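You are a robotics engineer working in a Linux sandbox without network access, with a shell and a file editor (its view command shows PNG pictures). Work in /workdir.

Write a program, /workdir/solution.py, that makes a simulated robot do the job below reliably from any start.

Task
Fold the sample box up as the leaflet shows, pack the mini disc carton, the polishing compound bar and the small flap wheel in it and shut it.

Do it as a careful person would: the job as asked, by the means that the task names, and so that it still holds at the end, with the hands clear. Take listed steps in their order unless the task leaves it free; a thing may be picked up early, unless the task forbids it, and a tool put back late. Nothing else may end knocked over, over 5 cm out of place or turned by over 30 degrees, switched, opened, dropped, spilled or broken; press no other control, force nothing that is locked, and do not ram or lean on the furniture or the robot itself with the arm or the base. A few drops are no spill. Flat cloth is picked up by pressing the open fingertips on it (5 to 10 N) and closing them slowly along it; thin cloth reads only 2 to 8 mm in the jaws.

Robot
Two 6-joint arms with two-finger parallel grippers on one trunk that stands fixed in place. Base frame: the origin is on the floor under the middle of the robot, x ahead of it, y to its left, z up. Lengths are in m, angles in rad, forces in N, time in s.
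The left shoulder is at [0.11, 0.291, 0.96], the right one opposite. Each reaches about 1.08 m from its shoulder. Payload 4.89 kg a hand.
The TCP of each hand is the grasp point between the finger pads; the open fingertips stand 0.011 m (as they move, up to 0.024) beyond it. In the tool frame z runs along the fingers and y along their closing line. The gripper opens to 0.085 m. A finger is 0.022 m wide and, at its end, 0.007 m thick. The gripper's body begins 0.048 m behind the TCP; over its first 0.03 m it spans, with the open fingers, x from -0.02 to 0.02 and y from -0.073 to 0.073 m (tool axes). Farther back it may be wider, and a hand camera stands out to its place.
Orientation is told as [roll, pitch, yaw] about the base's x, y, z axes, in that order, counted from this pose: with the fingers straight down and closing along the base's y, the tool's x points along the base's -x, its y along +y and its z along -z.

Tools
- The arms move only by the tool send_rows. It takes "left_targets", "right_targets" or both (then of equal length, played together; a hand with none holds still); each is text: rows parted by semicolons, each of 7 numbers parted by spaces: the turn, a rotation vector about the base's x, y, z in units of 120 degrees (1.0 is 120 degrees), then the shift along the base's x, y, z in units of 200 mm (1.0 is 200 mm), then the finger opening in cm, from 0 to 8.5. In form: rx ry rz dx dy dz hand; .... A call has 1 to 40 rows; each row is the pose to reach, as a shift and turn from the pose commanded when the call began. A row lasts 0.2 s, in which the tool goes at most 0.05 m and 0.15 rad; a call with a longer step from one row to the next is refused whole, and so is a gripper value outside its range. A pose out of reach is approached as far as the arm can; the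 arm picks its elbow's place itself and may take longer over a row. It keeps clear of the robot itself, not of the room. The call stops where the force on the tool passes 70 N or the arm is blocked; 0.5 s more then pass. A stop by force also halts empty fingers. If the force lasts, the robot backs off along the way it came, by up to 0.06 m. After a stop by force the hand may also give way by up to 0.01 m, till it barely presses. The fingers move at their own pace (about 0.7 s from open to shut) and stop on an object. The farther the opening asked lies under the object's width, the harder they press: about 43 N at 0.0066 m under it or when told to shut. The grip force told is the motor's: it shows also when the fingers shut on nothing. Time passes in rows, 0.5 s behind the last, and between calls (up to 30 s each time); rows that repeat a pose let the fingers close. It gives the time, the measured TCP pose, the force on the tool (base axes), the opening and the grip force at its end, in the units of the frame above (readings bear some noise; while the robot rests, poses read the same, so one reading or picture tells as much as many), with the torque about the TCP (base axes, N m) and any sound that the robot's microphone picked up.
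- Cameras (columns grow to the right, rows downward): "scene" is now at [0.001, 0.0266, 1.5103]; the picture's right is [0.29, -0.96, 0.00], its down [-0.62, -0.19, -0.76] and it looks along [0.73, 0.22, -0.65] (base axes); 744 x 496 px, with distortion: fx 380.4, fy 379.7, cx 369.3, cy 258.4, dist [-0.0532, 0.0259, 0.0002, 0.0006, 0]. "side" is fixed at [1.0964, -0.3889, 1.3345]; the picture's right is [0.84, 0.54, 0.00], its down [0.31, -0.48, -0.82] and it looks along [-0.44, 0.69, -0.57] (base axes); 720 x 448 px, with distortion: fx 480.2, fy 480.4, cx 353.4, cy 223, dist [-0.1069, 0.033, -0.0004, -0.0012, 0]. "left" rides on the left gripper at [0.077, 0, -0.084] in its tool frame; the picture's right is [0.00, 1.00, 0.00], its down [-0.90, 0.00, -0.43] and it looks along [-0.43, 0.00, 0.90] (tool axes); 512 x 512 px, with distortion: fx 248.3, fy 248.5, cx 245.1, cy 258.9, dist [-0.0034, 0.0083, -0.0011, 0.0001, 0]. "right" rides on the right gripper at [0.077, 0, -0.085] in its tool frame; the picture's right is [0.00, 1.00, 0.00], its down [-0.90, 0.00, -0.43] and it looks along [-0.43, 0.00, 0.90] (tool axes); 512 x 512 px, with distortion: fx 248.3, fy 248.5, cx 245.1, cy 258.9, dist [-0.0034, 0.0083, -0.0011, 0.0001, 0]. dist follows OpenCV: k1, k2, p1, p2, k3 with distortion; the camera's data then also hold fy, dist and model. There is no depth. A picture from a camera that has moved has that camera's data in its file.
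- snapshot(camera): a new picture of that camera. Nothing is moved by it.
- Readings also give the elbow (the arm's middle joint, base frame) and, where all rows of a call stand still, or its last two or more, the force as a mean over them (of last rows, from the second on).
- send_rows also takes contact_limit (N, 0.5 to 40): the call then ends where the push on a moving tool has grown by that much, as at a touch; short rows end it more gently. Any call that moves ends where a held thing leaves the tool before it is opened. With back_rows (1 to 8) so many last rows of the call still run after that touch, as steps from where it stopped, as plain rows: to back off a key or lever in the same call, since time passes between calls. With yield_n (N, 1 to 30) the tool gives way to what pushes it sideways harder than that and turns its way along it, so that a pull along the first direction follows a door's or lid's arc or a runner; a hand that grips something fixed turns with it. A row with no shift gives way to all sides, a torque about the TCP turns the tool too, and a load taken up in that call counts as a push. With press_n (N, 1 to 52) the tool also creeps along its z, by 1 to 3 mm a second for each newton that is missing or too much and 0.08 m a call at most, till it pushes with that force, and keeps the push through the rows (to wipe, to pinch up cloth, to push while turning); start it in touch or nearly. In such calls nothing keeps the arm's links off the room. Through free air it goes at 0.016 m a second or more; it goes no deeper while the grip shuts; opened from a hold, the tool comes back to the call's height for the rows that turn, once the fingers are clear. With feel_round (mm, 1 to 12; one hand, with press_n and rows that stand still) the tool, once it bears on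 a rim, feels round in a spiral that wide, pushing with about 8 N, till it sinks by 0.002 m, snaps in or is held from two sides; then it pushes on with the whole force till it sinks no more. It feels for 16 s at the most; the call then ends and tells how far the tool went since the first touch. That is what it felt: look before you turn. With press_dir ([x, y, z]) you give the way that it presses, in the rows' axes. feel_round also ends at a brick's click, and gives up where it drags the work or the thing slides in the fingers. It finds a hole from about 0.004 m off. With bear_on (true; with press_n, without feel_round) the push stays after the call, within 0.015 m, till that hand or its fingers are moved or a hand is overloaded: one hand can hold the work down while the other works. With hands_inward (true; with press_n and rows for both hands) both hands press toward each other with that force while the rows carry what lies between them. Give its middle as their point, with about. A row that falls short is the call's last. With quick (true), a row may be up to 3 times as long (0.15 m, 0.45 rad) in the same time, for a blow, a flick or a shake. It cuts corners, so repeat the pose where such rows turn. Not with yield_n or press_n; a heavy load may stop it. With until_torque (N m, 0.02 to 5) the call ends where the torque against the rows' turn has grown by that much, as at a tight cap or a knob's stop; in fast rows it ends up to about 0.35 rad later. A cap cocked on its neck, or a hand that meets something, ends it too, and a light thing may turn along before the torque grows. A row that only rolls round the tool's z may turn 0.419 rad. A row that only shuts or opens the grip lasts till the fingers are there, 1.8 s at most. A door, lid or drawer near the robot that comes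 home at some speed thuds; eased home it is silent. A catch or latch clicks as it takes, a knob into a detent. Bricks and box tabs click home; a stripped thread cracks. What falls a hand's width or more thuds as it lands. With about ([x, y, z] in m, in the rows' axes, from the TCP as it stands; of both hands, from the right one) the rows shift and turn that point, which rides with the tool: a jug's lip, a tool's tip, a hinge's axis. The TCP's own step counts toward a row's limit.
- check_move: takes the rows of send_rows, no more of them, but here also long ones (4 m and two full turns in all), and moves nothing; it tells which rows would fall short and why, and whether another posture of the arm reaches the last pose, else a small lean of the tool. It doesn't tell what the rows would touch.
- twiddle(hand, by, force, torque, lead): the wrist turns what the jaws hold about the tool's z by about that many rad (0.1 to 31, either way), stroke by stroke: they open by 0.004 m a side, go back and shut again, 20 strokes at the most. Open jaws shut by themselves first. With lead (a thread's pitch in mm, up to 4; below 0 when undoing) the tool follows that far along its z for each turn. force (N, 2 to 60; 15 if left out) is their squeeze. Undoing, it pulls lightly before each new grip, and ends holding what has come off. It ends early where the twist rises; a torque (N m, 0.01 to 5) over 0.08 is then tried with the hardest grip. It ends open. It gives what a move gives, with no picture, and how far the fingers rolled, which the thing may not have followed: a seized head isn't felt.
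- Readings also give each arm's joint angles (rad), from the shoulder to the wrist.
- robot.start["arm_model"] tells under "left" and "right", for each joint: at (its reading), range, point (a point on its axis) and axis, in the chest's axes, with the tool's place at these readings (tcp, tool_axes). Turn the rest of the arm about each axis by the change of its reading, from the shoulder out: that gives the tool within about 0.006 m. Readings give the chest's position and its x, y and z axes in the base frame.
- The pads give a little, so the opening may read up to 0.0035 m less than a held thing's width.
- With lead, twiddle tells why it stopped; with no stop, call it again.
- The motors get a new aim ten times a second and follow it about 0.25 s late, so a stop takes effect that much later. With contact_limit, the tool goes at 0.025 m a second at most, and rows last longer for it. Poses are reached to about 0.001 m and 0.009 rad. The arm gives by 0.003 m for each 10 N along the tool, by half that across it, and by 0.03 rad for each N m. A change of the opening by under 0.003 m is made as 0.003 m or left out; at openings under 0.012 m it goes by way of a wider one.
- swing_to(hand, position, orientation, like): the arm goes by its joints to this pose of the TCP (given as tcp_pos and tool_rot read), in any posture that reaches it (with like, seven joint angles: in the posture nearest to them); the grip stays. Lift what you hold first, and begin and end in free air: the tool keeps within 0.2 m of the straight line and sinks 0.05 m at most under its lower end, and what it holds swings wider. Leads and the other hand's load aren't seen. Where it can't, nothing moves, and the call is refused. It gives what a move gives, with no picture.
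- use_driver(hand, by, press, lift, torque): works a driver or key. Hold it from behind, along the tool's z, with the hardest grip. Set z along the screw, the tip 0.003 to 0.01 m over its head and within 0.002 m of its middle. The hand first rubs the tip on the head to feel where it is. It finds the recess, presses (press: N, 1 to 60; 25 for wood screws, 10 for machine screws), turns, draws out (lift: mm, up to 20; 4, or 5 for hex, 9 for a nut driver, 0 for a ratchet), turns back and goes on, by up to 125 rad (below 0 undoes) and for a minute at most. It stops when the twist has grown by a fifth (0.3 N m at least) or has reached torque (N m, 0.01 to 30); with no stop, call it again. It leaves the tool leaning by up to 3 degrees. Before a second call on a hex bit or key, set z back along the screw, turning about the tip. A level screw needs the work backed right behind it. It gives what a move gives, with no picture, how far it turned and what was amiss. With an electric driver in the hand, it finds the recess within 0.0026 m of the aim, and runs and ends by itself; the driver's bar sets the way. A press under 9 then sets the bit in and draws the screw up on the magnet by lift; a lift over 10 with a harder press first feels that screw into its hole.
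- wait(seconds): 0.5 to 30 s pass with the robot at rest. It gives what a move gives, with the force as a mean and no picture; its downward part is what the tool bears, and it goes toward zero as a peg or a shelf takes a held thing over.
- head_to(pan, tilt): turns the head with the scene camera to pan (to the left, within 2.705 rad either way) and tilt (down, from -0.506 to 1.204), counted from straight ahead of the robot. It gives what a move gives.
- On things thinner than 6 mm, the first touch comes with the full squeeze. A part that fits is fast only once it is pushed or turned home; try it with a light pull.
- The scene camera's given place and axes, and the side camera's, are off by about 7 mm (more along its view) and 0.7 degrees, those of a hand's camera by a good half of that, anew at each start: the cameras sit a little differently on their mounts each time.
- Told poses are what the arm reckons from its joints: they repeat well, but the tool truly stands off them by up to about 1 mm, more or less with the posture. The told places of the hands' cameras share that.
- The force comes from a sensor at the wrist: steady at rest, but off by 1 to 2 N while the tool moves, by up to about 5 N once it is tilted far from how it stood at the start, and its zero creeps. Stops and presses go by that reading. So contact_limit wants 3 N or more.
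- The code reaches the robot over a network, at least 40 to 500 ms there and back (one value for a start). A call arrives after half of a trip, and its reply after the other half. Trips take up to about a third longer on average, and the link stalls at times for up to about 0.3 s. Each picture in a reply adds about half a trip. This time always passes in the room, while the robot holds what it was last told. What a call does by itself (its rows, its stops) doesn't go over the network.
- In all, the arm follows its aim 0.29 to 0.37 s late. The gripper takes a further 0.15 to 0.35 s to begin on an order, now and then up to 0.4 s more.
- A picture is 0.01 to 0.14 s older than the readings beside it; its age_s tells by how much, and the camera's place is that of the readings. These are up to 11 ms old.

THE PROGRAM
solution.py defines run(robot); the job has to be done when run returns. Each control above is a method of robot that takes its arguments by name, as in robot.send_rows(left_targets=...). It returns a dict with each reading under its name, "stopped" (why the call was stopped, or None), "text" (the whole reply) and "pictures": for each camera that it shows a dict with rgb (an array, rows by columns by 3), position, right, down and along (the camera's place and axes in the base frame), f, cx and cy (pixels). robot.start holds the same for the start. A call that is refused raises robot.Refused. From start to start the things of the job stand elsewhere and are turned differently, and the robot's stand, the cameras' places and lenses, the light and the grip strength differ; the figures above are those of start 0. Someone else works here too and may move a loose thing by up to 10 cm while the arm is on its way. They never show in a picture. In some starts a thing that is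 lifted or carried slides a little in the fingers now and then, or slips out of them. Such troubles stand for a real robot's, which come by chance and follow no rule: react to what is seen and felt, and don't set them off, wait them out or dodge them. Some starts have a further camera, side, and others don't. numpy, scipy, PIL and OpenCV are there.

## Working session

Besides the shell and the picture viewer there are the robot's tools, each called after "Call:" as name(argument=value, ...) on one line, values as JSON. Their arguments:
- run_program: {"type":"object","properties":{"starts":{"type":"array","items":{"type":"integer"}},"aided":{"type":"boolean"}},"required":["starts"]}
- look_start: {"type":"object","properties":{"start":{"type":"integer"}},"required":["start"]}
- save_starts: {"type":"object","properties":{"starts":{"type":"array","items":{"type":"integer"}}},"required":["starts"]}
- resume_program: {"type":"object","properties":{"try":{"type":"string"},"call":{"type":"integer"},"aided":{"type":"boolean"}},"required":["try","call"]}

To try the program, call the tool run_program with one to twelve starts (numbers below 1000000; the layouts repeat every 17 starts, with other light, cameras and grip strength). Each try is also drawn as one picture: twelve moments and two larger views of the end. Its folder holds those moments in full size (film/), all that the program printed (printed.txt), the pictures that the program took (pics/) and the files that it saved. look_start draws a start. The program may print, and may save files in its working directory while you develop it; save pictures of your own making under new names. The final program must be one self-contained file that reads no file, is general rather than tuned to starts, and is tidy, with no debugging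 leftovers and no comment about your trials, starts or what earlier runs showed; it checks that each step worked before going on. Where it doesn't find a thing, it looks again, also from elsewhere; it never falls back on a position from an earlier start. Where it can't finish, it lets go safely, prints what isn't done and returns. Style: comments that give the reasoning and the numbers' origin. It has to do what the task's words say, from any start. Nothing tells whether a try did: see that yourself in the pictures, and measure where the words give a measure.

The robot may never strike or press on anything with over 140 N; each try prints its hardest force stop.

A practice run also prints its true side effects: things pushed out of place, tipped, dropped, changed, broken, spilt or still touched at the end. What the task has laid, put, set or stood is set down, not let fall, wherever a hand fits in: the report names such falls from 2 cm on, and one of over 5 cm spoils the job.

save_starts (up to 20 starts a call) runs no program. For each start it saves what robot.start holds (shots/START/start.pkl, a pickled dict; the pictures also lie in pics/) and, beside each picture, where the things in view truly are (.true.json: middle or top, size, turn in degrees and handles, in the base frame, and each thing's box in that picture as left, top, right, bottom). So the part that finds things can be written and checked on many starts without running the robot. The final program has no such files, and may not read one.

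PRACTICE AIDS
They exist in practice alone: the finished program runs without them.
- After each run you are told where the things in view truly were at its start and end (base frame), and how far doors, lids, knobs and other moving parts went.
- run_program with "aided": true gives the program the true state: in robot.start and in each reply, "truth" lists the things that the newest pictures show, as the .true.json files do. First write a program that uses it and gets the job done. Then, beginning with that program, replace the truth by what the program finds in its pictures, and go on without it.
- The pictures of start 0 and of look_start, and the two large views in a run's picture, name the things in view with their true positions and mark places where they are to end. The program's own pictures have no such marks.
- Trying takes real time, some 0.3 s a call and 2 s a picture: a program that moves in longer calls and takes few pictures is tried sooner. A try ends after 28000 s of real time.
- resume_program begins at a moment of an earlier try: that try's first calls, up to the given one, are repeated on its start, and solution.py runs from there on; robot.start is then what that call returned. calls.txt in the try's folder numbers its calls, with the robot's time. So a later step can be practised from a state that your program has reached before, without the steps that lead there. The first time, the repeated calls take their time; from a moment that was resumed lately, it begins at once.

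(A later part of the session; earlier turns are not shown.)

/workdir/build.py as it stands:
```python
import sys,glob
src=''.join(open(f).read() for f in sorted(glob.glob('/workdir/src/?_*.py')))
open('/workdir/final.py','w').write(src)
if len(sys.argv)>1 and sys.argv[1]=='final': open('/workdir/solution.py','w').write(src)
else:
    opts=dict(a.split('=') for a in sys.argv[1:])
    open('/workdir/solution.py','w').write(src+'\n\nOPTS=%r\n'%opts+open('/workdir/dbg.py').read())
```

```bash
cd /workdir && sed -n 400,580p src/e_job.py
```

```text
            self.box.expect(name, fold.aim, 4)
            # Folded over, a side lays its ears on the blank and bends them outward.
            for ear in (other for other in HINGES if PANELS[other].parent == name):
                self.box.expect(ear, -35, 6)
            angle = self.measure(hand, name)
            if angle >= fold.least:
                return
            if angle > 45:
                over = min(over + (fold.aim - angle) / 0.6, 174)
        raise GiveUp('the %s does not stand up' % name)

    def fold_sides(self):
        self.fold_up(NEAR_SIDE, Hold(LEFT, (52, 0, CARD), (70, 20, 22), 35))
        self.stand_by(RIGHT)
        self.stand_by(LEFT)
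        self.fold_up(FAR_SIDE, Hold(RIGHT, (-26, -5, CARD), (183, -24, -12), 35))
        self.stand_by(LEFT)

    # ---- ears

    def fold_ear(self, name, hand, angles, hold):
        side, end = PANELS[PANELS[name].parent], PANELS[name]
        hinge, outward, inward = side.hinge + end.hinge * vec(0, 1, 0), end.outward, -side.outward
        axes, over = attitude(*angles), 150

        def at(a, gap=OFF_CARD):
            # A push high up would tip the side inward and dig the ear's corner into the blank,
            # so the finger starts low and far out, and rises while that corner is about to touch.
            radius, height = np.interp(a, (35, 75), (48, 42)), np.interp(a, (0, 55), (25, 35))
            return (hinge + (outward * cos(a) + inward * sin(a)) * radius
                    + (outward * sin(a) - inward * cos(a)) * gap + UP * height)

        for _ in range(4):
            self.approach(hold, at(-35, 22), axes)
            self.arms.go(hand, self.ball(at(-35, 22), axes))
            # An ear gives to 2 N; a snagged one would drag the box along.
            if self.arms.go(hand, *(self.ball(at(a), axes) for a in [*range(-30, over, 10), over]),
                            step=0.012, contact_limit=8):
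                self.arms.wait(SETTING)
                back = [self.ball(at(a), axes) for a in range(over, 65, -10)]
                self.arms.go(hand, *back, step=0.015)
            self.travel(hand, self.corner(at(60) * vec(1, 1, 0) + UP * CLEAR, axes))
            self.box.expect(name, 88, 4)
            angle = self.measure(hand, name, -45)
            if angle >= 80:
                return
            if angle > 45:
                over = int(min(over + (88 - angle) / 0.6, 162))
        raise GiveUp('the %s does not stay folded in' % name)

    def level_ear(self, hand, x):
        """Press a front ear down to its proper 50 mm; the arm gives by 3 mm more.

        Folding its ears leaves a side leaning out by up to 9 degrees, which lifts their ends
        into the way of the front wall's top.  Once set upright, it stays so.
        """
        axes = self.box.axes.T @ self.arms.aim[hand].axes
        self.arms.go(hand, self.corner((x, -84, 85), axes))
        self.arms.go(hand, *(self.corner((x, -84, z), axes) for z in (47, 47, 85)), step=0.012)

    def fold_ears(self):
        hold = Hold(RIGHT, (-24, -5, CARD), (180, -30, -3), 25)
        self.fold_ear('far back ear', LEFT, (150, 0, 10), hold)
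        self.fold_ear('far front ear', LEFT, (75, 2, 3), hold)
        self.level_ear(LEFT, 64)
        self.stand_by(LEFT)
        hold = Hold(RIGHT, (-10, -55, CARD), (165, -18, -25), 25)
        self.fold_ear('near back ear', LEFT, (180, 4, 10), hold)
        self.stand_by(LEFT, RIGHT)
        hold = Hold(LEFT, (0, 32, CARD), (180, 0, 26), 35)
        self.fold_ear('near front ear', RIGHT, (185, -12, -12), hold)
        self.level_ear(RIGHT, -49)

    # ---- front wall and inner wall

    def slide(self, hand, poses):
        """Go slowly through the poses, two at a time, and stop where the card jams (40 N)."""
        for first in range(0, len(poses), 2):
            if not self.arms.go(hand, *poses[first:first + 2], step=0.004):
                return False
            if np.linalg.norm(self.arms.force(hand)) > 40:
                return False
        return True

    def raise_front(self):
        """Stand the front wall up and crease the wall's top over the ears."""
        axes = attitude(180, -18, 0)

        def at(y, z):
            return self.corner((0, y, z), axes, 1)

        self.approach(BEHIND_FRONT, (0, -205), axes)
        if self.box.angle['front wall'] < 20:
            # The outermost hinge is the softest, so the first lift turns about that one.
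            self.lift_edge(RIGHT, vec(0, -141, 0), vec(0, -1, 0), axes, width=53, push=14)
        # The tip bears on the raised edge, then circles the front hinge 5 mm inside that edge.
        self.arms.go(RIGHT, at(-208, 40), at(-208, 1.5), at(-192, 1.5), step=0.015)
        self.arms.go(RIGHT, *(at(-BACK_Y - 103 * cos(a), 103 * sin(a) - 11)
                              for a in (8, 14, 20, 26, 32, 40, 48, 56, 64, 72, 80)), step=0.015)
        # Pushing down close to the hinge folds the top without driving the ears in.
        path = ((-88, 88), (-78, 79), (-72, 73), (-67, 68), (-64, 62), (-62, 56), (-61, 50),
                (-60, 44), (-58, 38))
        if self.slide(RIGHT, [at(y, z) for y, z in path]):
            self.arms.wait(6)
        self.arms.go(RIGHT, at(-58, 60), at(-62, 80), at(-90, 105), at(-130, 125), step=0.015)
        self.arms.settle(RIGHT)
        self.expect_front(52, 58, 16, spread=8)

    def tuck_front(self, attempt):
        """Roll the inner wall down and push it, low down, until its tabs drop into their slots.

        The tabs scrape over the floor, which takes some 20 N.  The wall is home at
        Y = -81; the path goes on from there by what the arm and the box give.
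        """
        axes = attitude(270, -18, 6)

        def through(*path):
            return [self.corner((0, y, z), axes, -1) for y, z in path]

        self.approach(BEHIND_FRONT, (0, -140), axes)
        if attempt == 0:
            self.arms.go(RIGHT, *through((-140, 100), (-125, 85)), step=0.02)
            self.arms.go(RIGHT, *through((-110, 72), (-95, 63), (-82, 57)), step=0.004)
        else:
            # The tabs hang too high for their slots if the top is not creased enough.  So the
            # wall is drawn upright by its top, and that is pressed flat with some 30 N.
            self.arms.go(RIGHT, *through((-150, 100), (-150, 55)), step=0.02)
            self.slide(RIGHT, through((-135, 50), (-112, 53), (-95, 52), (-90, 37)))
            self.arms.wait(SETTING)
            self.arms.go(RIGHT, *through((-84, 54)), step=0.004)
        self.slide(RIGHT, through((-70, 48), (-60, 37), (-54, 27), (-54, 17), (-58, 9), (-63, 5),
                                  (-68, 5), (-73, 6), (-78, 7), (-83, 8), (-88, 9), (-92, 9.5),
                                  (-96 - attempt, 10)))
        self.arms.go(RIGHT, *through((-60, 14), (-50, 80)), step=0.01)
        self.arms.settle(RIGHT)
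        self.travel(RIGHT, *through((-50, CLEAR)))

    def expect_front(self, *angles, spread):
        for name, angle in zip(('front wall', 'wall top', 'inner wall'), angles):
            self.box.expect(name, angle, spread)

    def front_locked(self):
        """Unless the tabs hold it, the wall springs back to 50 degrees and hides the table."""
        view = self.picture(RIGHT)
        before_wall = self.box.world([[(x, -110, 35) for x in range(-50, 61, 10)]])
        if view.read(view.card, view.project(before_wall)).mean() < 0.6:
            self.expect_front(90, 85, 95, spread=2)
            if self.measure(RIGHT, 'front wall') > 78:
                return True
        self.expect_front(52, 45, 60, spread=8)
        return False

    def fold_front(self):
        for _ in range(3):
            self.raise_front()
            if self.measure(RIGHT, 'front wall') > 25:
                break
            self.expect_front(0, 0, 5, spread=8)
        else:
            raise GiveUp('the front wall does not come up')
        for attempt in range(4):
            self.tuck_front(attempt)
            if self.front_locked():
                break
        else:
            raise GiveUp('the front wall does not lock')
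        # A push on the wall's top seats the tabs fully.
        self.touch(RIGHT, self.corner((0, -83, 54), attitude(270, -15, 0)), 0.006)
        self.arms.press([RIGHT], 25, -UP)
        for name in (name for name in HINGES if 'back wall' not in lineage(name)):
            self.box.expect(name, 90, 1)
        self.stand_by(RIGHT, LEFT)

    def fold_wings(self):
        self.fold_up(NEAR_WING, Hold(LEFT, (17, 285, CARD), (157, 12, 25), 45))
        self.stand_by(RIGHT)
        self.stand_by(LEFT)
        hold = Hold(RIGHT, (-10, 200, CARD), (178, -31, -18), 35)
        self.fold_up(FAR_WING, hold)
        self.fold_up(FLAP, hold)
        self.stand_by(LEFT, RIGHT)
```

```bash
cd /workdir && cat src/f_pack.py
```

```text
    # ---- packing

    def look_inside(self, hand):
        self.travel(hand, drawn_in(hand, self.tip((0, -40, 200), attitude(180, -20, 0))))
        return self.look(hand)

    def spot(self, view, sample, middle, half):
        """Look for the sample around middle; it lies on the table or on the box's floor."""
        found = find_sample(view, sample, middle, half)
        if self.in_box(found.centre):
            floor = self.box.centre[2] + CARD / 1000
            found = find_sample(view, sample, vec(*found.centre[:2], floor), 0.04)
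        self.seen.pop(sample, None)
        if found.score > 0.45:
            self.seen[sample] = found
        return self.seen.get(sample)

    def in_box(self, point):
        return (abs(self.box.local(point)[:2]) < 88).all()

    def survey(self, wanted):
        """Look along the table, and into the box, until the wanted sample is seen."""
        self.park(LEFT)
        for y in (-470, -250, -650, -40):
            self.travel(RIGHT, drawn_in(RIGHT, self.tip((-20, y, 250), attitude(180, -25, 0))))
            view = self.picture(RIGHT)
            for sample in SAMPLES:
                found = find_sample(view, sample, self.box.world((150, y, 0)), 0.36)
                if found.score > 0.45 and (sample is wanted or sample not in self.seen):
                    self.seen[sample] = found
            if wanted in self.seen:
                return self.seen[wanted]
        raise GiveUp('the %s was not found' % wanted.name)

    @staticmethod
    def jaws(centre, axes, grip, sample):
        """Jaws about the sample's middle, the lower fingertip's corner 5 mm over its stand."""
        width = sample.width / 1000
        drop = (finger_length(width) * -axes[2, 2] + 0.011 * abs(axes[2, 0])
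                + (width / 2 + 0.012) * abs(axes[2, 1]))
        # The pads' middle is 5 mm beyond the TCP.
        return Pose(centre + UP * (drop + 0.005) - axes[:, 2] * vec(0.008, 0.008, 0), axes, grip)

    def slot_pose(self, sample, lean, grip):
        axes = self.box.axes @ attitude(180, -lean)
        return self.jaws(self.box.world((*sample.slot, CARD)), axes, grip, sample)

    def choose_grasp(self, sample):
        """The easiest grasp from which the sample can be set flat into its slot, or None.

        The hand leans about its closing line by the same angle at both ends of the way.
        """
        found, options = self.seen[sample], []
        # The open fingers are to stay 20 mm from the other samples and from the box's walls.
        rims = [self.box.world(rim_points(PANELS['base'].outline * 0.85)[0])]
        for other in (other for other in self.seen if other is not sample):
            foot = footprint(other, *self.seen[other][:2])
            rims += [foot, (foot + np.roll(foot, 1, 0)) / 2]
        rims, grip = np.vstack(rims), min(0.085, sample.width / 1000 + 0.022)
        for hand, lean, tilt in itertools.product((RIGHT, LEFT), (15, 22, 5), (0, -5, 5, -10, 10)):
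            drop = self.slot_pose(sample, lean, 0)
            if not reachable(hand, drop, shifted(drop, UP * 0.13)):
                continue
            for camera in found.yaw + np.arange(0, 360, 15 if sample is WHEEL else period(sample)):
                axes = turn(UP, camera - 180) @ turn((1, 0, 0), tilt) @ attitude(180, -lean)
                pose = self.jaws(found.centre, axes, grip, sample)
                if reachable(hand, pose, shifted(pose, UP * 0.13)):
                    fingers = found.centre + np.outer((-1, 1), axes[:, 1]) * (grip / 2 + 0.006)
                    room = np.linalg.norm((rims[:, None] - fingers)[..., :2], axis=2).min()
                    cost = (4 * abs(tilt) + abs(lean - 15) + 25 * (hand == LEFT)
                            + 8 * abs(spare_reach(hand, pose)[1]) + 1e4 * max(0, 0.02 - room))
                    options.append((cost, Grasp(hand, pose, lean)))
        return min(options, key=lambda option: option[0])[1] if options else None

    def rake(self, sample):
        """Slide a sample that cannot be gripped where it lies, with a fingertip on its top.

        On the table it goes toward a spot before the box, in the box toward its slot.
        """
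        centre = self.seen[sample].centre
        inside = self.in_box(centre)
        way = (self.box.world((*sample.slot, 0) if inside else (60, -220, 0)) - centre) * (1, 1, 0)
        way *= 0.09 / max(np.linalg.norm(way), 0.09)
        # One that leans on its neighbour is up to 25 mm higher than one that lies flat, and
        # only its raised edge gives the tip a hold.
        edge = centre - inside * unit(way) * (sample.width / 2000 - 0.005)
        top = self.box.local(edge + UP * (SAMPLE_HEIGHT + 0.012))
        for lean, hand in itertools.product((15, 22) if inside else (30, 40), (RIGHT, LEFT)):
            toward = 180 if inside else heading(SHOULDER[hand] - centre) - self.box.yaw
            pose = self.corner(top, turn(UP, toward - 180) @ attitude(180, -lean))
            if reachable(hand, pose, shifted(pose, way), shifted(pose, UP * 0.11)):
                self.park(OTHER[hand])
                self.touch(hand, pose, 0.013)
                self.arms.go(hand, shifted(self.arms.aim[hand], way), step=0.006,
                             press_n=6, press_dir=[0, 0, -1])
                self.arms.settle(hand)
                self.rise(hand)
                self.spot(self.picture(hand), sample, centre + way, 0.12)
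                return
        raise GiveUp('the %s lies out of reach' % sample.name)

    def holds(self, hand, sample):
        """The pads give by up to 3.5 mm; empty jaws go on to the opening asked."""
        return -0.005 < self.arms.opening(hand) - sample.width / 1000 < 0.004

    def pick(self, sample):
        """Come down on the sample in two stages, looking at each; the grasp, if it holds."""
        grasp, height = self.choose_grasp(sample), 0.12
        for _ in range(5):
            if not grasp:
                self.rake(sample)
                return None
            hand, before = grasp.hand, self.seen[sample]
            if height > 0.1:
                self.park(OTHER[hand])
                self.travel(hand, shifted(grasp.pose, UP * height))
            else:
                self.arms.go(hand, *[shifted(grasp.pose, UP * height)] * 3)
            now = self.spot(self.picture(hand), sample, before.centre, 0.14)
            if not now:
                return None
            shift, swing = now.centre - before.centre, wrap(now.yaw - before.yaw, period(sample))
            if np.linalg.norm(shift) > 0.025 or abs(swing) > 12:    # someone has moved it
                grasp, height = self.choose_grasp(sample), 0.12
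                continue
            axes = turn(UP, swing) @ grasp.pose.axes
            grasp = grasp._replace(pose=self.jaws(now.centre, axes, grasp.pose.grip, sample))
            if height < 0.1:
                break
            height = 0.04
        else:
            return None
        self.arms.go(hand, shifted(grasp.pose, UP * 0.025))
        if not self.arms.feel(hand, grasp.pose, 0, force=6):
            # Asking for 6.6 mm or more under the width gives the full squeeze.
            self.arms.go(hand, grasp.pose._replace(grip=sample.width / 1000 - 0.008))
            if self.holds(hand, sample):
                return grasp
            self.arms.go(hand, grasp.pose)
        # It leans on something, or a finger has no room beside it.
        self.rise(hand)
        self.rake(sample)
        return None

    def put(self, sample, grasp):
        """Carry the sample low over the table, lift it over the wall and set it down."""
        hand, start = grasp.hand, self.arms.aim[grasp.hand]

        def over_slot(z, x=0, y=0):
            pose = self.slot_pose(sample, grasp.lean, start.grip)
            return shifted(pose, self.box.axes @ vec(x, y, z) / 1000)

        def carry(*poses):
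            for pose in poses:
                self.arms.go(hand, pose, step=0.025)
                if not self.holds(hand, sample):
                    return False
            return True

        # Carried low, a sample that slips does not fall far.  The walls are 54 mm high.
        before_box = 30, -170 - sample.slot[1]
        way = ([shifted(start, UP * 0.066)] if self.in_box(start.place) else
               [shifted(start, UP * 0.035), over_slot(35, *before_box), over_slot(66, *before_box)])
        if carry(*way, over_slot(66)):
            self.look(hand)
            if carry(over_slot(66), over_slot(12)):
                self.arms.feel(hand, over_slot(-6), over_slot(2).place[2])
        self.arms.go(hand, self.arms.aim[hand]._replace(grip=sample.width / 1000 + 0.008))
        view, middle = self.look_inside(hand), self.box.world((0, 0, 0))
        # Those packed before may have been nudged; one that is hidden now lies where it lay.
        for other, last in list(self.seen.items()):
            if other is not sample and self.in_box(last.centre):
                self.seen[other] = self.spot(view, other, middle, 0.1) or last
        self.spot(view, sample, middle, 0.1)

    def packed(self, sample, slack):
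        """Within slack (mm) of its slot, and clear of where the wings and the flap come down."""
        found = self.seen[sample]
        corners = self.box.local(footprint(sample, found.centre, found.yaw))
        return (np.linalg.norm(self.box.local(found.centre)[:2] - sample.slot) < slack
                and (abs(corners[:, :2] - (0, 6)) < (76, 70)).all())

    def pack(self):
        """Set each sample so near its slot that the next fits; then check them all once more."""
        for slack, sample in itertools.product((12, 40), SAMPLES):
            for _ in range(7):
                if sample not in self.seen:
                    self.survey(sample)
                if self.packed(sample, slack):
                    break
                grasp = self.pick(sample)
                if grasp:
                    self.put(sample, grasp)
            else:
                raise GiveUp('the %s could not be packed' % sample.name)
        self.stand_by(LEFT, RIGHT)

    # ---- the lid

    def with_lid(self, back, lid, flap=FLAP.aim):
        box = self.box.copy()
        for name, angle in (('back wall', back), ('lid', lid), ('flap', flap)):
            box.expect(name, angle, 3)
        return box

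    def posed(self, name, along, back, lid, flap=FLAP.aim):
        """The point that far from the panel's hinge, and its axes, with the lid's hinges so."""
        panel, (rot, shift) = PANELS[name], self.with_lid(back, lid, flap).frames()[name]
        return rot @ (panel.hinge + panel.outward * along) + shift, rot

    def on_outside(self, axes, *where):
        """The pose that sets the shut tip's leading edge on the panel's outer face."""
        point, rot = self.posed(*where)
        corners = TIP_CORNERS @ axes.T
        lead = corners[np.argsort(corners @ rot[:, 2])[-2:]].mean(0)
        return self.tip(point - rot[:, 2] * CARD / 2 - lead, axes)

    def raise_lid(self):
        """Lift the lid by its flap until the back wall's crease sets and leaves a gap below."""
        def pinch(back, lid, grip=0.0):
            point, rot = self.posed('flap', 38, back, lid)
            axes = self.box.axes @ rot @ turn((1, 0, 0), -90) @ DOWN
            return Pose(self.box.world(point + vec(FLAP.spots[0], 0, 0)), axes, grip)

        def drawn_back(pose):
            return shifted(pose, -pose.axes[:, 2] * 0.05)

        self.hold(ON_WALL_TOP)
        self.travel(LEFT, drawn_back(pinch(0, 0, 0.04)))
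        self.arms.go(LEFT, pinch(0, 0, 0.04), step=0.02)
        self.arms.go(LEFT, pinch(0, 0))
        self.arms.go(LEFT, *(pinch(b, min(2 * b, 8)) for b in range(5, 61, 5)), step=0.03)
        self.arms.wait(3)
        self.arms.go(LEFT, *(pinch(b, (b - 20) / 5) for b in range(55, 19, -5)), step=0.03)
        self.arms.go(LEFT, pinch(20, 0, 0.03))
        self.arms.go(LEFT, drawn_back(pinch(20, 0, 0.03)))
        self.box = self.with_lid(20, 0)

    def tuck_lid(self):
        """The left finger brings the lid over; the right one steers the flap inside the wall."""
        behind, before = attitude(90, 6, 35), attitude(270, -15, -20)

        def lid(along, back, angle):
            return self.on_outside(behind, 'lid', along, back, angle)

        def flap(along, angle, bend):
            return self.on_outside(before, 'flap', along, 90, angle, bend)

        self.hold(ON_WALL_TOP)
        self.travel(LEFT, self.tip((0, 360, 150), behind))
        self.arms.go(LEFT, self.tip((0, 350, 12), behind), self.tip((0, 285, 9), behind), step=0.03)
        self.arms.go(LEFT, *(lid(145, b, min(b / 3, 16)) for b in range(10, 91, 10)),
                     *(lid(156 - 0.7 * a, 90, a) for a in (30, 45, 55, 60)), step=0.02)
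        # Close to the hinge the finger pushes more down than forward, so the box stays put.
        self.arms.go(LEFT, lid(80, 90, 59), lid(45, 90, 60), step=0.01)
        pinned, self.held = self.arms.aim[RIGHT], None
        way_out = vec((0, -0.003, 0.016), (0, -0.025, 0.02)) @ self.box.axes.T
        self.arms.go(RIGHT, *(shifted(pinned, by) for by in way_out), step=0.01)
        self.arms.settle(RIGHT)
        self.arms.go(RIGHT, self.corner((0, -115, 110), before, 1), step=0.02)
        # The flap's edge passes the wall's top at 75 degrees, and must be bent by 97 for that.
        # Up to 12 degrees of the bend asked are lost as the back wall and the arm give.
        for bend in (114, 122, 130):
            self.arms.go(LEFT, lid(45, 90, 65), step=0.003)
            self.arms.go(RIGHT, flap(27, 65, 56), flap(27, 65, 85), flap(27, 65, bend), step=0.005)
            angles = np.arange(66, 79.1, 1)
            self.arms.move({LEFT: [lid(45, 90, a) for a in angles],
                            RIGHT: [flap(27 - 0.65 * (a - 65), a, bend) for a in angles]})
            away = self.box.axes @ vec(0, -0.016, 0.004)
            self.arms.go(RIGHT, shifted(self.arms.aim[RIGHT], away), step=0.004)
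            self.arms.go(RIGHT, self.tip((0, -120, 110), before))
            # An early stop means that the flap stands on the wall instead of inside it.
            self.arms.go(LEFT, lid(45, 90, 93), step=0.002, contact_limit=10)
            if self.arms.aim[LEFT].place[2] < lid(45, 90, 87).place[2]:
                self.arms.wait(SETTING)
                break
        self.arms.go(LEFT, lid(45, 90, 80), self.tip((0, 130, 100), behind), step=0.01)
        self.box = self.with_lid(88, 93, 85)
        self.stand_by(LEFT, RIGHT)

    def shut(self):
        for _ in range(3):
            if self.box.angle['back wall'] < 10:
                self.raise_lid()
            self.tuck_lid()
            view = self.look_inside(RIGHT)
            # A shut lid hides the samples; the wheel tells best, as no print on the lid is blue.
            wheel = find_sample(view, WHEEL, self.box.world((*WHEEL.slot, CARD)), 0.03)
            if (read_angle(view, self.box, 'lid', np.arange(60, 100, 1.5))[0] > 87
                    and wheel.score < 0.45):
                return
            # Unless the flap holds it, the lid springs half open; or the finger has missed it.
            guesses = (self.with_lid(*angles) for angles in ((52, 55), (20, 0), (0, 0)))
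            self.box = max((fit_box([view], box) for box in guesses), key=lambda fit: fit[1])[0]
        raise GiveUp('the lid does not stay shut')

    def let_go(self):
        """Set down whatever a hand holds and take both hands away."""
        for hand in (LEFT, RIGHT):
            pose = self.arms.aim[hand]
            if self.box and self.arms.opening(hand) > pose.grip + 0.003 > 0.02:
                self.arms.feel(hand, shifted(pose, -UP * 0.15), 0)
                self.arms.go(hand, self.arms.aim[hand]._replace(grip=pose.grip + 0.016))
        if self.box:
            self.park(LEFT, RIGHT)


STEPS = (('finding the flat box', Job.find_blank),
         ('laying it along the table\'s edge', Job.place_blank),
         ('folding up the sides', Job.fold_sides),
         ('folding in the ears', Job.fold_ears),
         ('locking the front wall', Job.fold_front),
         ('folding the wings and the flap', Job.fold_wings),
         ('packing the samples', Job.pack),
         ('shutting the lid', Job.shut))


def run(robot):
    job = Job(robot)
    for number, (_, step) in enumerate(STEPS):
        try:
            step(job)
        except (GiveUp, robot.Refused) as reason:
            print('Stopped: %s.' % reason)
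            print('Not done: %s.' % ', '.join(what for what, _ in STEPS[number:]))
            break
    else:
        print('The box is folded, packed and shut.')
    job.let_go()
```

```bash
cd /workdir && python3 build.py final && cp solution.py keep/final_084.py && rm -rf keep/src_084 && cp -r src keep/src_084 && python3 -m py_compile solution.py && wc -l solution.py && grep -n "open(\|truth\|pickle\|imwrite\|np.save" solution.py; awk 'length>100' solution.py | wc -l
```

```text
1593 solution.py
0
```

Call:
run_program(starts=[600,601,602,603,604,605,606,607,608,609,610,611])

```text
start 600: the program ran to its end; ended at 859 s after 379 calls; force stops 0; side effects: none; picture: runs/084_start600/film.png
truly, at the start (base frame, m): sample box middle [0.817, -0.074, 0.741], turned 2.0 degrees; mini disc carton middle [0.985, -0.35, 0.75], turned -86.0 degrees; sample box inside top [0.817, -0.072, 0.743], turned 2.0 degrees; polishing compound bar middle [0.725, -0.437, 0.75], turned 174.0 degrees; small flap wheel middle [0.859, -0.43, 0.75], turned -11.0 degrees; sample box left back ear middle [0.697, 0.035, 0.741], turned to 0.0 degrees (shut 90.0, open 0.0); sample box left lid wing middle [0.704, 0.146, 0.741], turned to 0.0 degrees (shut 90.0, open 0.0); sample box left side middle [0.7, -0.077, 0.741], turned to 0.0 degrees (shut 90.0, open 0.0); sample box back wall middle [0.814, 0.039, 0.741], turned to -0.0 degrees (shut 90.0, open 0.0); sample box lid middle [0.811, 0.146, 0.741], turned to 0.0 degrees (shut 90.0, open 0.0); sample box lid flap middle [0.808, 0.248, 0.741], turned to 0.0 degrees (shut 90.0, open 0.0); sample box left front ear middle [0.703, -0.189, 0.741], turned to -0.0 degrees (shut 90.0, open 0.0)
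truly, at the end (base frame, m): sample box middle [0.72, 0.133, 0.741], turned 1.0 degrees; mini disc carton middle [0.755, 0.115, 0.753], turned -90.0 degrees; sample box inside top [0.72, 0.135, 0.743], turned 1.0 degrees; polishing compound bar middle [0.719, 0.181, 0.753], turned -179.0 degrees; small flap wheel middle [0.688, 0.115, 0.753], turned 5.0 degrees; sample box left back ear middle [0.655, 0.215, 0.767], turned to 89.5 degrees (shut 90.0, open 0.0); sample box back wall middle [0.718, 0.221, 0.767], turned to 87.6 degrees (shut 90.0, open 0.0); sample box left lid wing middle [0.635, 0.136, 0.771], turned to 97.3 degrees (shut 90.0, open 0.0); sample box left side middle [0.628, 0.131, 0.767], turned to 89.8 degrees (shut 90.0, open 0.0); sample box right back ear middle [0.781, 0.218, 0.767], turned to 89.5 degrees (shut 90.0, open 0.0); sample box lid middle [0.72, 0.14, 0.791], turned to 93.6 degrees (shut 90.0, open 0.0)
truly, parts that move: sample box left back ear turns from 90 (shut) to 0 (open) degrees: 0 at the start, -40.8 to 150.5 on the way, 89.5 at the end; sample box left lid wing turns from 90 (shut) to 0 (open) degrees: 0 at the start, 0 to 163.6 on the way, 97.3 at the end; sample box left side turns from 90 (shut) to 0 (open) degrees: 0 at the start, -0.2 to 149.9 on the way, 89.8 at the end; sample box back wall turns from 90 (shut) to 0 (open) degrees: -0 at the start, -0.1 to 90.5 on the way, 87.6 at the end; sample box lid turns from 90 (shut) to 0 (open) degrees: 0 at the start, -1 to 93.6 on the way, 93.6 at the end; sample box lid flap turns from 90 (shut) to 0 (open) degrees: 0 at the start, 0 to 118.1 on the way, 86.2 at the end; sample box left front ear turns from 90 (shut) to 0 (open) degrees: -0 at the start, -40.9 to 148.6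 on the way, 89.6 at the end; sample box right back ear turns from 90 (shut) to 0 (open) degrees: 0 at the start, -33.6 to 148.3 on the way, 89.5 at the end
The box is folded, packed and shut.

start 601: the program ran to its end; ended at 902 s after 361 calls; force stops 0; side effects: none; picture: runs/084_start601/film.png
truly, at the start (base frame, m): sample box middle [0.77, -0.118, 0.741], turned -32.0 degrees; mini disc carton middle [0.689, -0.394, 0.75], turned 140.0 degrees; sample box inside top [0.771, -0.117, 0.743], turned -32.0 degrees; polishing compound bar middle [0.809, -0.462, 0.75], turned 177.0 degrees; small flap wheel middle [0.982, -0.4, 0.75], turned 98.0 degrees; sample box left side middle [0.67, -0.057, 0.741], turned to 0.0 degrees (shut 90.0, open 0.0); sample box left back ear middle [0.729, 0.038, 0.741], turned to 0.0 degrees (shut 90.0, open 0.0); sample box left front ear middle [0.611, -0.153, 0.741], turned to -0.0 degrees (shut 90.0, open 0.0); sample box inner wall middle [0.681, -0.263, 0.741], turned to -0.0 degrees (shut 90.0, open 0.0); sample box left lid wing middle [0.796, 0.127, 0.741], turned to 0.0 degrees (shut 90.0, open 0.0); sample box front wall middle [0.711, -0.214, 0.741], turned to -0.0 degrees (shut 90.0, open 0.0); sample box back wall middle [0.829, -0.023, 0.741], turned to -0.0 degrees (shut 90.0, open 0.0); sample box wall top middle [0.696, -0.239, 0.741], turned to -0.0 degrees (shut 90.0, open 0.0)
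truly, at the end (base frame, m): sample box middle [0.728, 0.121, 0.741], turned -3.0 degrees; mini disc carton middle [0.76, 0.099, 0.753], turned 177.0 degrees; sample box inside top [0.728, 0.122, 0.743], turned -3.0 degrees; polishing compound bar middle [0.729, 0.168, 0.753], turned 177.0 degrees; small flap wheel middle [0.695, 0.102, 0.753], turned 94.0 degrees; sample box left back ear middle [0.669, 0.207, 0.767], turned to 89.5 degrees (shut 90.0, open 0.0); sample box back wall middle [0.732, 0.208, 0.767], turned to 87.7 degrees (shut 90.0, open 0.0); sample box left lid wing middle [0.644, 0.129, 0.77], turned to 97.9 degrees (shut 90.0, open 0.0); sample box left side middle [0.636, 0.125, 0.767], turned to 90.3 degrees (shut 90.0, open 0.0)
truly, parts that move: sample box left side turns from 90 (shut) to 0 (open) degrees: 0 at the start, -0.1 to 154.5 on the way, 90.3 at the end; sample box left back ear turns from 90 (shut) to 0 (open) degrees: 0 at the start, -58 to 151.4 on the way, 89.5 at the end; sample box left front ear turns from 90 (shut) to 0 (open) degrees: -0 at the start, -58 to 147.5 on the way, 89.6 at the end; sample box inner wall turns from 90 (shut) to 0 (open) degrees: -0 at the start, -0 to 107.2 on the way, 89.4 at the end; sample box left lid wing turns from 90 (shut) to 0 (open) degrees: 0 at the start, 0 to 164.4 on the way, 97.9 at the end; sample box front wall turns from 90 (shut) to 0 (open) degrees: -0 at the start, -0.1 to 90.5 on the way, 89.4 at the end; sample box back wall turns from 90 (shut) to 0 (open) degrees: -0 at the start, -0.1 to 90.5 on the way, 87.7 at the end; sample box wall top turns from 90 (shut) to 0 (open) degrees: -0 at the start, -0 to 98.3 on the way, 89.8 at the end
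The box is folded, packed and shut.

start 602: the program ran to its end; ended at 889 s after 410 calls; force stops 0; side effects: none; picture: runs/084_start602/film.png
truly, at the start (base frame, m): sample box middle [0.761, 0.32, 0.741], turned 43.0 degrees; mini disc carton middle [0.898, 0.062, 0.75], turned 56.0 degrees; sample box inside top [0.76, 0.321, 0.743], turned 43.0 degrees; polishing compound bar middle [1.03, 0.147, 0.75], turned -46.0 degrees; small flap wheel middle [1.005, -0.03, 0.75], turned 125.0 degrees; sample box left back ear middle [0.6, 0.322, 0.741], turned to 0.0 degrees (shut 90.0, open 0.0); sample box left lid wing middle [0.532, 0.41, 0.741], turned to 0.0 degrees (shut 90.0, open 0.0); sample box left side middle [0.676, 0.24, 0.741], turned to 0.0 degrees (shut 90.0, open 0.0); sample box back wall middle [0.685, 0.402, 0.741], turned to -0.0 degrees (shut 90.0, open 0.0); sample box lid middle [0.612, 0.481, 0.741], turned to 0.0 degrees (shut 90.0, open 0.0); sample box lid flap middle [0.542, 0.556, 0.741], turned to 0.0 degrees (shut 90.0, open 0.0); sample box left front ear middle [0.752, 0.158, 0.741], turned to -0.0 degrees (shut 90.0, open 0.0)
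truly, at the end (base frame, m): sample box middle [0.607, 0.336, 0.741], turned 46.0 degrees; mini disc carton middle [0.645, 0.347, 0.753], turned 46.0 degrees; sample box inside top [0.606, 0.337, 0.743], turned 46.0 degrees; polishing compound bar middle [0.574, 0.374, 0.753], turned 45.0 degrees; small flap wheel middle [0.598, 0.301, 0.753], turned -174.0 degrees
truly, parts that move: sample box left back ear turns from 90 (shut) to 0 (open) degrees: 0 at the start, -55.5 to 151.3 on the way, 89.5 at the end; sample box left lid wing turns from 90 (shut) to 0 (open) degrees: 0 at the start, 0 to 159.6 on the way, 94.8 at the end; sample box left side turns from 90 (shut) to 0 (open) degrees: 0 at the start, -2.7 to 153.8 on the way, 89.8 at the end; sample box back wall turns from 90 (shut) to 0 (open) degrees: -0 at the start, -0.1 to 90.5 on the way, 87.7 at the end; sample box lid turns from 90 (shut) to 0 (open) degrees: 0 at the start, -0.8 to 94.6 on the way, 94.6 at the end; sample box lid flap turns from 90 (shut) to 0 (open) degrees: 0 at the start, 0 to 112 on the way, 85.2 at the end; sample box left front ear turns from 90 (shut) to 0 (open) degrees: -0 at the start, -55.5 to 148.9 on the way, 89.6 at the end; sample box right back ear turns from 90 (shut) to 0 (open) degrees: 0 at the start, -52.5 to 148 on the way, 89.5 at the end
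The box is folded, packed and shut.

start 603: the program ran to its end; ended at 831 s after 386 calls; force stops 0; side effects: none; picture: runs/084_start603/film.png
truly, at the start (base frame, m): sample box middle [0.786, -0.099, 0.741], turned 8.0 degrees; mini disc carton middle [0.713, -0.395, 0.75], turned 125.0 degrees; sample box inside top [0.786, -0.097, 0.743], turned 8.0 degrees; polishing compound bar middle [0.821, -0.387, 0.75], turned 156.0 degrees; small flap wheel middle [0.727, -0.491, 0.75], turned -90.0 degrees; sample box left back ear middle [0.656, -0.003, 0.741], turned to 0.0 degrees (shut 90.0, open 0.0); sample box left lid wing middle [0.651, 0.108, 0.741], turned to 0.0 degrees (shut 90.0, open 0.0); sample box left side middle [0.67, -0.114, 0.741], turned to 0.0 degrees (shut 90.0, open 0.0); sample box lid middle [0.758, 0.119, 0.741], turned to 0.0 degrees (shut 90.0, open 0.0); sample box back wall middle [0.772, 0.013, 0.741], turned to -0.0 degrees (shut 90.0, open 0.0); sample box left front ear middle [0.685, -0.225, 0.741], turned to -0.0 degrees (shut 90.0, open 0.0); sample box lid flap middle [0.744, 0.22, 0.741], turned to 0.0 degrees (shut 90.0, open 0.0); sample box inner wall middle [0.809, -0.267, 0.741], turned to -0.0 degrees (shut 90.0, open 0.0); sample box right lid wing middle [0.863, 0.136, 0.741], turned to 0.0 degrees (shut 90.0, open 0.0); sample box wall top middle [0.805, -0.239, 0.741], turned to -0.0 degrees (shut 90.0, open 0.0); sample box right back ear middle [0.888, 0.027, 0.741], turned to 0.0 degrees (shut 90.0, open 0.0)
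truly, at the end (base frame, m): sample box middle [0.685, 0.13, 0.741], turned 2.0 degrees; mini disc carton middle [0.717, 0.115, 0.753], turned 92.0 degrees; sample box inside top [0.685, 0.132, 0.743], turned 2.0 degrees; polishing compound bar middle [0.683, 0.18, 0.753], turned -178.0 degrees; small flap wheel middle [0.652, 0.112, 0.753], turned -72.0 degrees; sample box left back ear middle [0.619, 0.21, 0.767], turned to 89.9 degrees (shut 90.0, open 0.0); sample box back wall middle [0.681, 0.217, 0.767], turned to 87.7 degrees (shut 90.0, open 0.0); sample box left lid wing middle [0.6, 0.131, 0.77], turned to 96.7 degrees (shut 90.0, open 0.0); sample box left side middle [0.593, 0.126, 0.767], turned to 89.9 degrees (shut 90.0, open 0.0); sample box right back ear middle [0.744, 0.216, 0.767], turned to 89.5 degrees (shut 90.0, open 0.0); sample box lid middle [0.685, 0.137, 0.79], turned to 94.2 degrees (shut 90.0, open 0.0)
truly, parts that move: sample box left back ear turns from 90 (shut) to 0 (open) degrees: 0 at the start, -59.3 to 153.9 on the way, 89.9 at the end; sample box left lid wing turns from 90 (shut) to 0 (open) degrees: 0 at the start, 0 to 162.7 on the way, 96.7 at the end; sample box left side turns from 90 (shut) to 0 (open) degrees: 0 at the start, -2.4 to 154.9 on the way, 89.9 at the end; sample box lid turns from 90 (shut) to 0 (open) degrees: 0 at the start, -1 to 94.2 on the way, 94.2 at the end; sample box back wall turns from 90 (shut) to 0 (open) degrees: -0 at the start, -0.1 to 90.5 on the way, 87.7 at the end; sample box left front ear turns from 90 (shut) to 0 (open) degrees: -0 at the start, -59.3 to 148.7 on the way, 89.6 at the end; sample box lid flap turns from 90 (shut) to 0 (open) degrees: 0 at the start, 0 to 117.7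 on the way, 85.6 at the end; sample box inner wall turns from 90 (shut) to 0 (open) degrees: -0 at the start, -0 to 108.1 on the way, 89.2 at the end
The box is folded, packed and shut.

start 604: the program ran to its end; ended at 858 s after 375 calls; force stops 0; side effects: none; picture: runs/084_start604/film.png
truly, at the start (base frame, m): sample box middle [0.844, -0.119, 0.741], turned 22.0 degrees; mini disc carton middle [0.66, -0.266, 0.75], turned -167.0 degrees; sample box inside top [0.844, -0.117, 0.743], turned 22.0 degrees; polishing compound bar middle [0.864, -0.418, 0.75], turned 94.0 degrees; small flap wheel middle [0.953, -0.348, 0.75], turned -108.0 degrees; sample box left lid wing middle [0.661, 0.047, 0.741], turned to 0.0 degrees (shut 90.0, open 0.0); sample box lid flap middle [0.722, 0.179, 0.741], turned to 0.0 degrees (shut 90.0, open 0.0); sample box lid middle [0.761, 0.084, 0.741], turned to 0.0 degrees (shut 90.0, open 0.0); sample box left back ear middle [0.694, -0.06, 0.741], turned to 0.0 degrees (shut 90.0, open 0.0); sample box back wall middle [0.802, -0.015, 0.741], turned to -0.0 degrees (shut 90.0, open 0.0); sample box right lid wing middle [0.859, 0.128, 0.741], turned to 0.0 degrees (shut 90.0, open 0.0); sample box left side middle [0.736, -0.163, 0.741], turned to 0.0 degrees (shut 90.0, open 0.0); sample box left front ear middle [0.779, -0.267, 0.741], turned to -0.0 degrees (shut 90.0, open 0.0)
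truly, at the end (base frame, m): sample box middle [0.682, 0.13, 0.741], turned 2.0 degrees; mini disc carton middle [0.714, 0.115, 0.753], turned -178.0 degrees; sample box inside top [0.682, 0.131, 0.743], turned 2.0 degrees; polishing compound bar middle [0.681, 0.18, 0.753], turned -178.0 degrees; small flap wheel middle [0.65, 0.114, 0.753], turned -106.0 degrees; sample box left back ear middle [0.615, 0.211, 0.767], turned to 89.5 degrees (shut 90.0, open 0.0); sample box back wall middle [0.678, 0.217, 0.767], turned to 87.7 degrees (shut 90.0, open 0.0); sample box left lid wing middle [0.597, 0.13, 0.771], turned to 96.0 degrees (shut 90.0, open 0.0); sample box left side middle [0.59, 0.126, 0.767], turned to 89.8 degrees (shut 90.0, open 0.0); sample box right back ear middle [0.741, 0.215, 0.767], turned to 89.5 degrees (shut 90.0, open 0.0); sample box lid middle [0.681, 0.137, 0.79], turned to 93.8 degrees (shut 90.0, open 0.0)
truly, parts that move: sample box left lid wing turns from 90 (shut) to 0 (open) degrees: 0 at the start, 0 to 161.4 on the way, 96 at the end; sample box lid flap turns from 90 (shut) to 0 (open) degrees: 0 at the start, 0 to 117.1 on the way, 86 at the end; sample box lid turns from 90 (shut) to 0 (open) degrees: 0 at the start, -0.8 to 93.8 on the way, 93.8 at the end; sample box left back ear turns from 90 (shut) to 0 (open) degrees: 0 at the start, -49.2 to 152.4 on the way, 89.5 at the end; sample box back wall turns from 90 (shut) to 0 (open) degrees: -0 at the start, -0.2 to 90.5 on the way, 87.7 at the end; sample box right lid wing turns from 90 (shut) to 0 (open) degrees: 0 at the start, 0 to 166.7 on the way, 99.3 at the end; sample box left side turns from 90 (shut) to 0 (open) degrees: 0 at the start, -1.8 to 152 on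 the way, 89.8 at the end; sample box left front ear turns from 90 (shut) to 0 (open) degrees: -0 at the start, -49.2 to 148.6 on the way, 89.6 at the end
The box is folded, packed and shut.

start 605: the program ran to its end; ended at 1014 s after 440 calls; force stops 0; side effects: none; picture: runs/084_start605/film.png
truly, at the start (base frame, m): sample box middle [0.725, 0.404, 0.741], turned 65.0 degrees; mini disc carton middle [0.892, 0.201, 0.75], turned -40.0 degrees; sample box inside top [0.723, 0.404, 0.743], turned 65.0 degrees; polishing compound bar middle [0.863, 0.104, 0.75], turned -27.0 degrees; small flap wheel middle [0.972, 0.11, 0.75], turned -68.0 degrees; sample box lid middle [0.525, 0.495, 0.741], turned to -0.0 degrees (shut 90.0, open 0.0); sample box lid flap middle [0.432, 0.537, 0.741], turned to 0.0 degrees (shut 90.0, open 0.0); sample box right lid wing middle [0.566, 0.593, 0.741], turned to 0.0 degrees (shut 90.0, open 0.0); sample box left lid wing middle [0.478, 0.399, 0.741], turned to 0.0 degrees (shut 90.0, open 0.0); sample box back wall middle [0.622, 0.45, 0.741], turned to -0.0 degrees (shut 90.0, open 0.0); sample box right back ear middle [0.672, 0.556, 0.741], turned to 0.0 degrees (shut 90.0, open 0.0); sample box left back ear middle [0.574, 0.344, 0.741], turned to 0.0 degrees (shut 90.0, open 0.0); sample box right side middle [0.773, 0.51, 0.741], turned to 0.0 degrees (shut 90.0, open 0.0); sample box left side middle [0.676, 0.297, 0.741], turned to 0.0 degrees (shut 90.0, open 0.0)
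truly, at the end (base frame, m): sample box middle [0.611, 0.37, 0.741], turned 47.0 degrees; mini disc carton middle [0.65, 0.383, 0.753], turned 47.0 degrees; sample box inside top [0.61, 0.371, 0.743], turned 47.0 degrees; polishing compound bar middle [0.577, 0.402, 0.753], turned 47.0 degrees; small flap wheel middle [0.604, 0.334, 0.753], turned -6.0 degrees; sample box right back ear middle [0.594, 0.473, 0.767], turned to 89.5 degrees (shut 90.0, open 0.0); sample box back wall middle [0.547, 0.43, 0.767], turned to 87.7 degrees (shut 90.0, open 0.0)
truly, parts that move: sample box lid turns from 90 (shut) to 0 (open) degrees: -0 at the start, -0.8 to 94.4 on the way, 94.4 at the end; sample box lid flap turns from 90 (shut) to 0 (open) degrees: 0 at the start, 0 to 112.5 on the way, 85.3 at the end; sample box right lid wing turns from 90 (shut) to 0 (open) degrees: 0 at the start, 0 to 166 on the way, 98.8 at the end; sample box left lid wing turns from 90 (shut) to 0 (open) degrees: 0 at the start, -0.6 to 161 on the way, 95.7 at the end; sample box back wall turns from 90 (shut) to 0 (open) degrees: -0 at the start, -0.2 to 90.5 on the way, 87.7 at the end; sample box right back ear turns from 90 (shut) to 0 (open) degrees: 0 at the start, -51.7 to 148.5 on the way, 89.5 at the end; sample box left back ear turns from 90 (shut) to 0 (open) degrees: 0 at the start, -52.4 to 150.2 on the way, 89.5 at the end; sample box right side turns from 90 (shut) to 0 (open) degrees: 0 at the start, 0 to 152.8 on the way, 89.8 at the end
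The box is folded, packed and shut.

start 606: the program ran to its end; ended at 903 s after 405 calls; force stops 0; side effects: none; picture: runs/084_start606/film.png
truly, at the start (base frame, m): sample box middle [0.785, -0.042, 0.741], turned 1.0 degrees; mini disc carton middle [0.779, -0.468, 0.75], turned 100.0 degrees; sample box inside top [0.785, -0.04, 0.743], turned 1.0 degrees; polishing compound bar middle [0.858, -0.397, 0.75], turned 72.0 degrees; small flap wheel middle [0.706, -0.32, 0.75], turned 67.0 degrees; sample box left back ear middle [0.666, 0.068, 0.741], turned to 0.0 degrees (shut 90.0, open 0.0); sample box left lid wing middle [0.674, 0.179, 0.741], turned to 0.0 degrees (shut 90.0, open 0.0); sample box left side middle [0.667, -0.044, 0.741], turned to 0.0 degrees (shut 90.0, open 0.0); sample box back wall middle [0.783, 0.07, 0.741], turned to -0.0 degrees (shut 90.0, open 0.0); sample box lid middle [0.781, 0.177, 0.741], turned to 0.0 degrees (shut 90.0, open 0.0); sample box left front ear middle [0.669, -0.156, 0.741], turned to -0.0 degrees (shut 90.0, open 0.0); sample box lid flap middle [0.78, 0.28, 0.741], turned to 0.0 degrees (shut 90.0, open 0.0); sample box front wall middle [0.786, -0.154, 0.741], turned to -0.0 degrees (shut 90.0, open 0.0)
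truly, at the end (base frame, m): sample box middle [0.666, 0.129, 0.741], turned 2.0 degrees; mini disc carton middle [0.7, 0.11, 0.753], turned 92.0 degrees; sample box inside top [0.666, 0.131, 0.743], turned 2.0 degrees; polishing compound bar middle [0.67, 0.176, 0.753], turned 2.0 degrees; small flap wheel middle [0.634, 0.108, 0.753], turned 69.0 degrees; sample box left back ear middle [0.6, 0.21, 0.767], turned to 89.5 degrees (shut 90.0, open 0.0); sample box back wall middle [0.663, 0.217, 0.767], turned to 87.7 degrees (shut 90.0, open 0.0); sample box left lid wing middle [0.581, 0.131, 0.769], turned to 97.0 degrees (shut 90.0, open 0.0); sample box right back ear middle [0.726, 0.215, 0.767], turned to 89.5 degrees (shut 90.0, open 0.0); sample box left side middle [0.574, 0.126, 0.767], turned to 89.8 degrees (shut 90.0, open 0.0); sample box lid middle [0.666, 0.136, 0.789], turned to 94.6 degrees (shut 90.0, open 0.0)
truly, parts that move: sample box left back ear turns from 90 (shut) to 0 (open) degrees: 0 at the start, -59.4 to 150.9 on the way, 89.5 at the end; sample box left lid wing turns from 90 (shut) to 0 (open) degrees: 0 at the start, -0.1 to 163.4 on the way, 97 at the end; sample box left side turns from 90 (shut) to 0 (open) degrees: 0 at the start, -0.4 to 155 on the way, 89.8 at the end; sample box back wall turns from 90 (shut) to 0 (open) degrees: -0 at the start, -0.1 to 90.5 on the way, 87.7 at the end; sample box lid turns from 90 (shut) to 0 (open) degrees: 0 at the start, -1 to 94.6 on the way, 94.6 at the end; sample box left front ear turns from 90 (shut) to 0 (open) degrees: -0 at the start, -59.4 to 148.1 on the way, 89.6 at the end; sample box lid flap turns from 90 (shut) to 0 (open) degrees: 0 at the start, 0 to 114.3 on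 the way, 85.1 at the end; sample box front wall turns from 90 (shut) to 0 (open) degrees: -0 at the start, -0.2 to 90.5 on the way, 89.4 at the end
The box is folded, packed and shut.

start 607: the program ran to its end; ended at 863 s after 392 calls; force stops 0; side effects: none; picture: runs/084_start607/film.png
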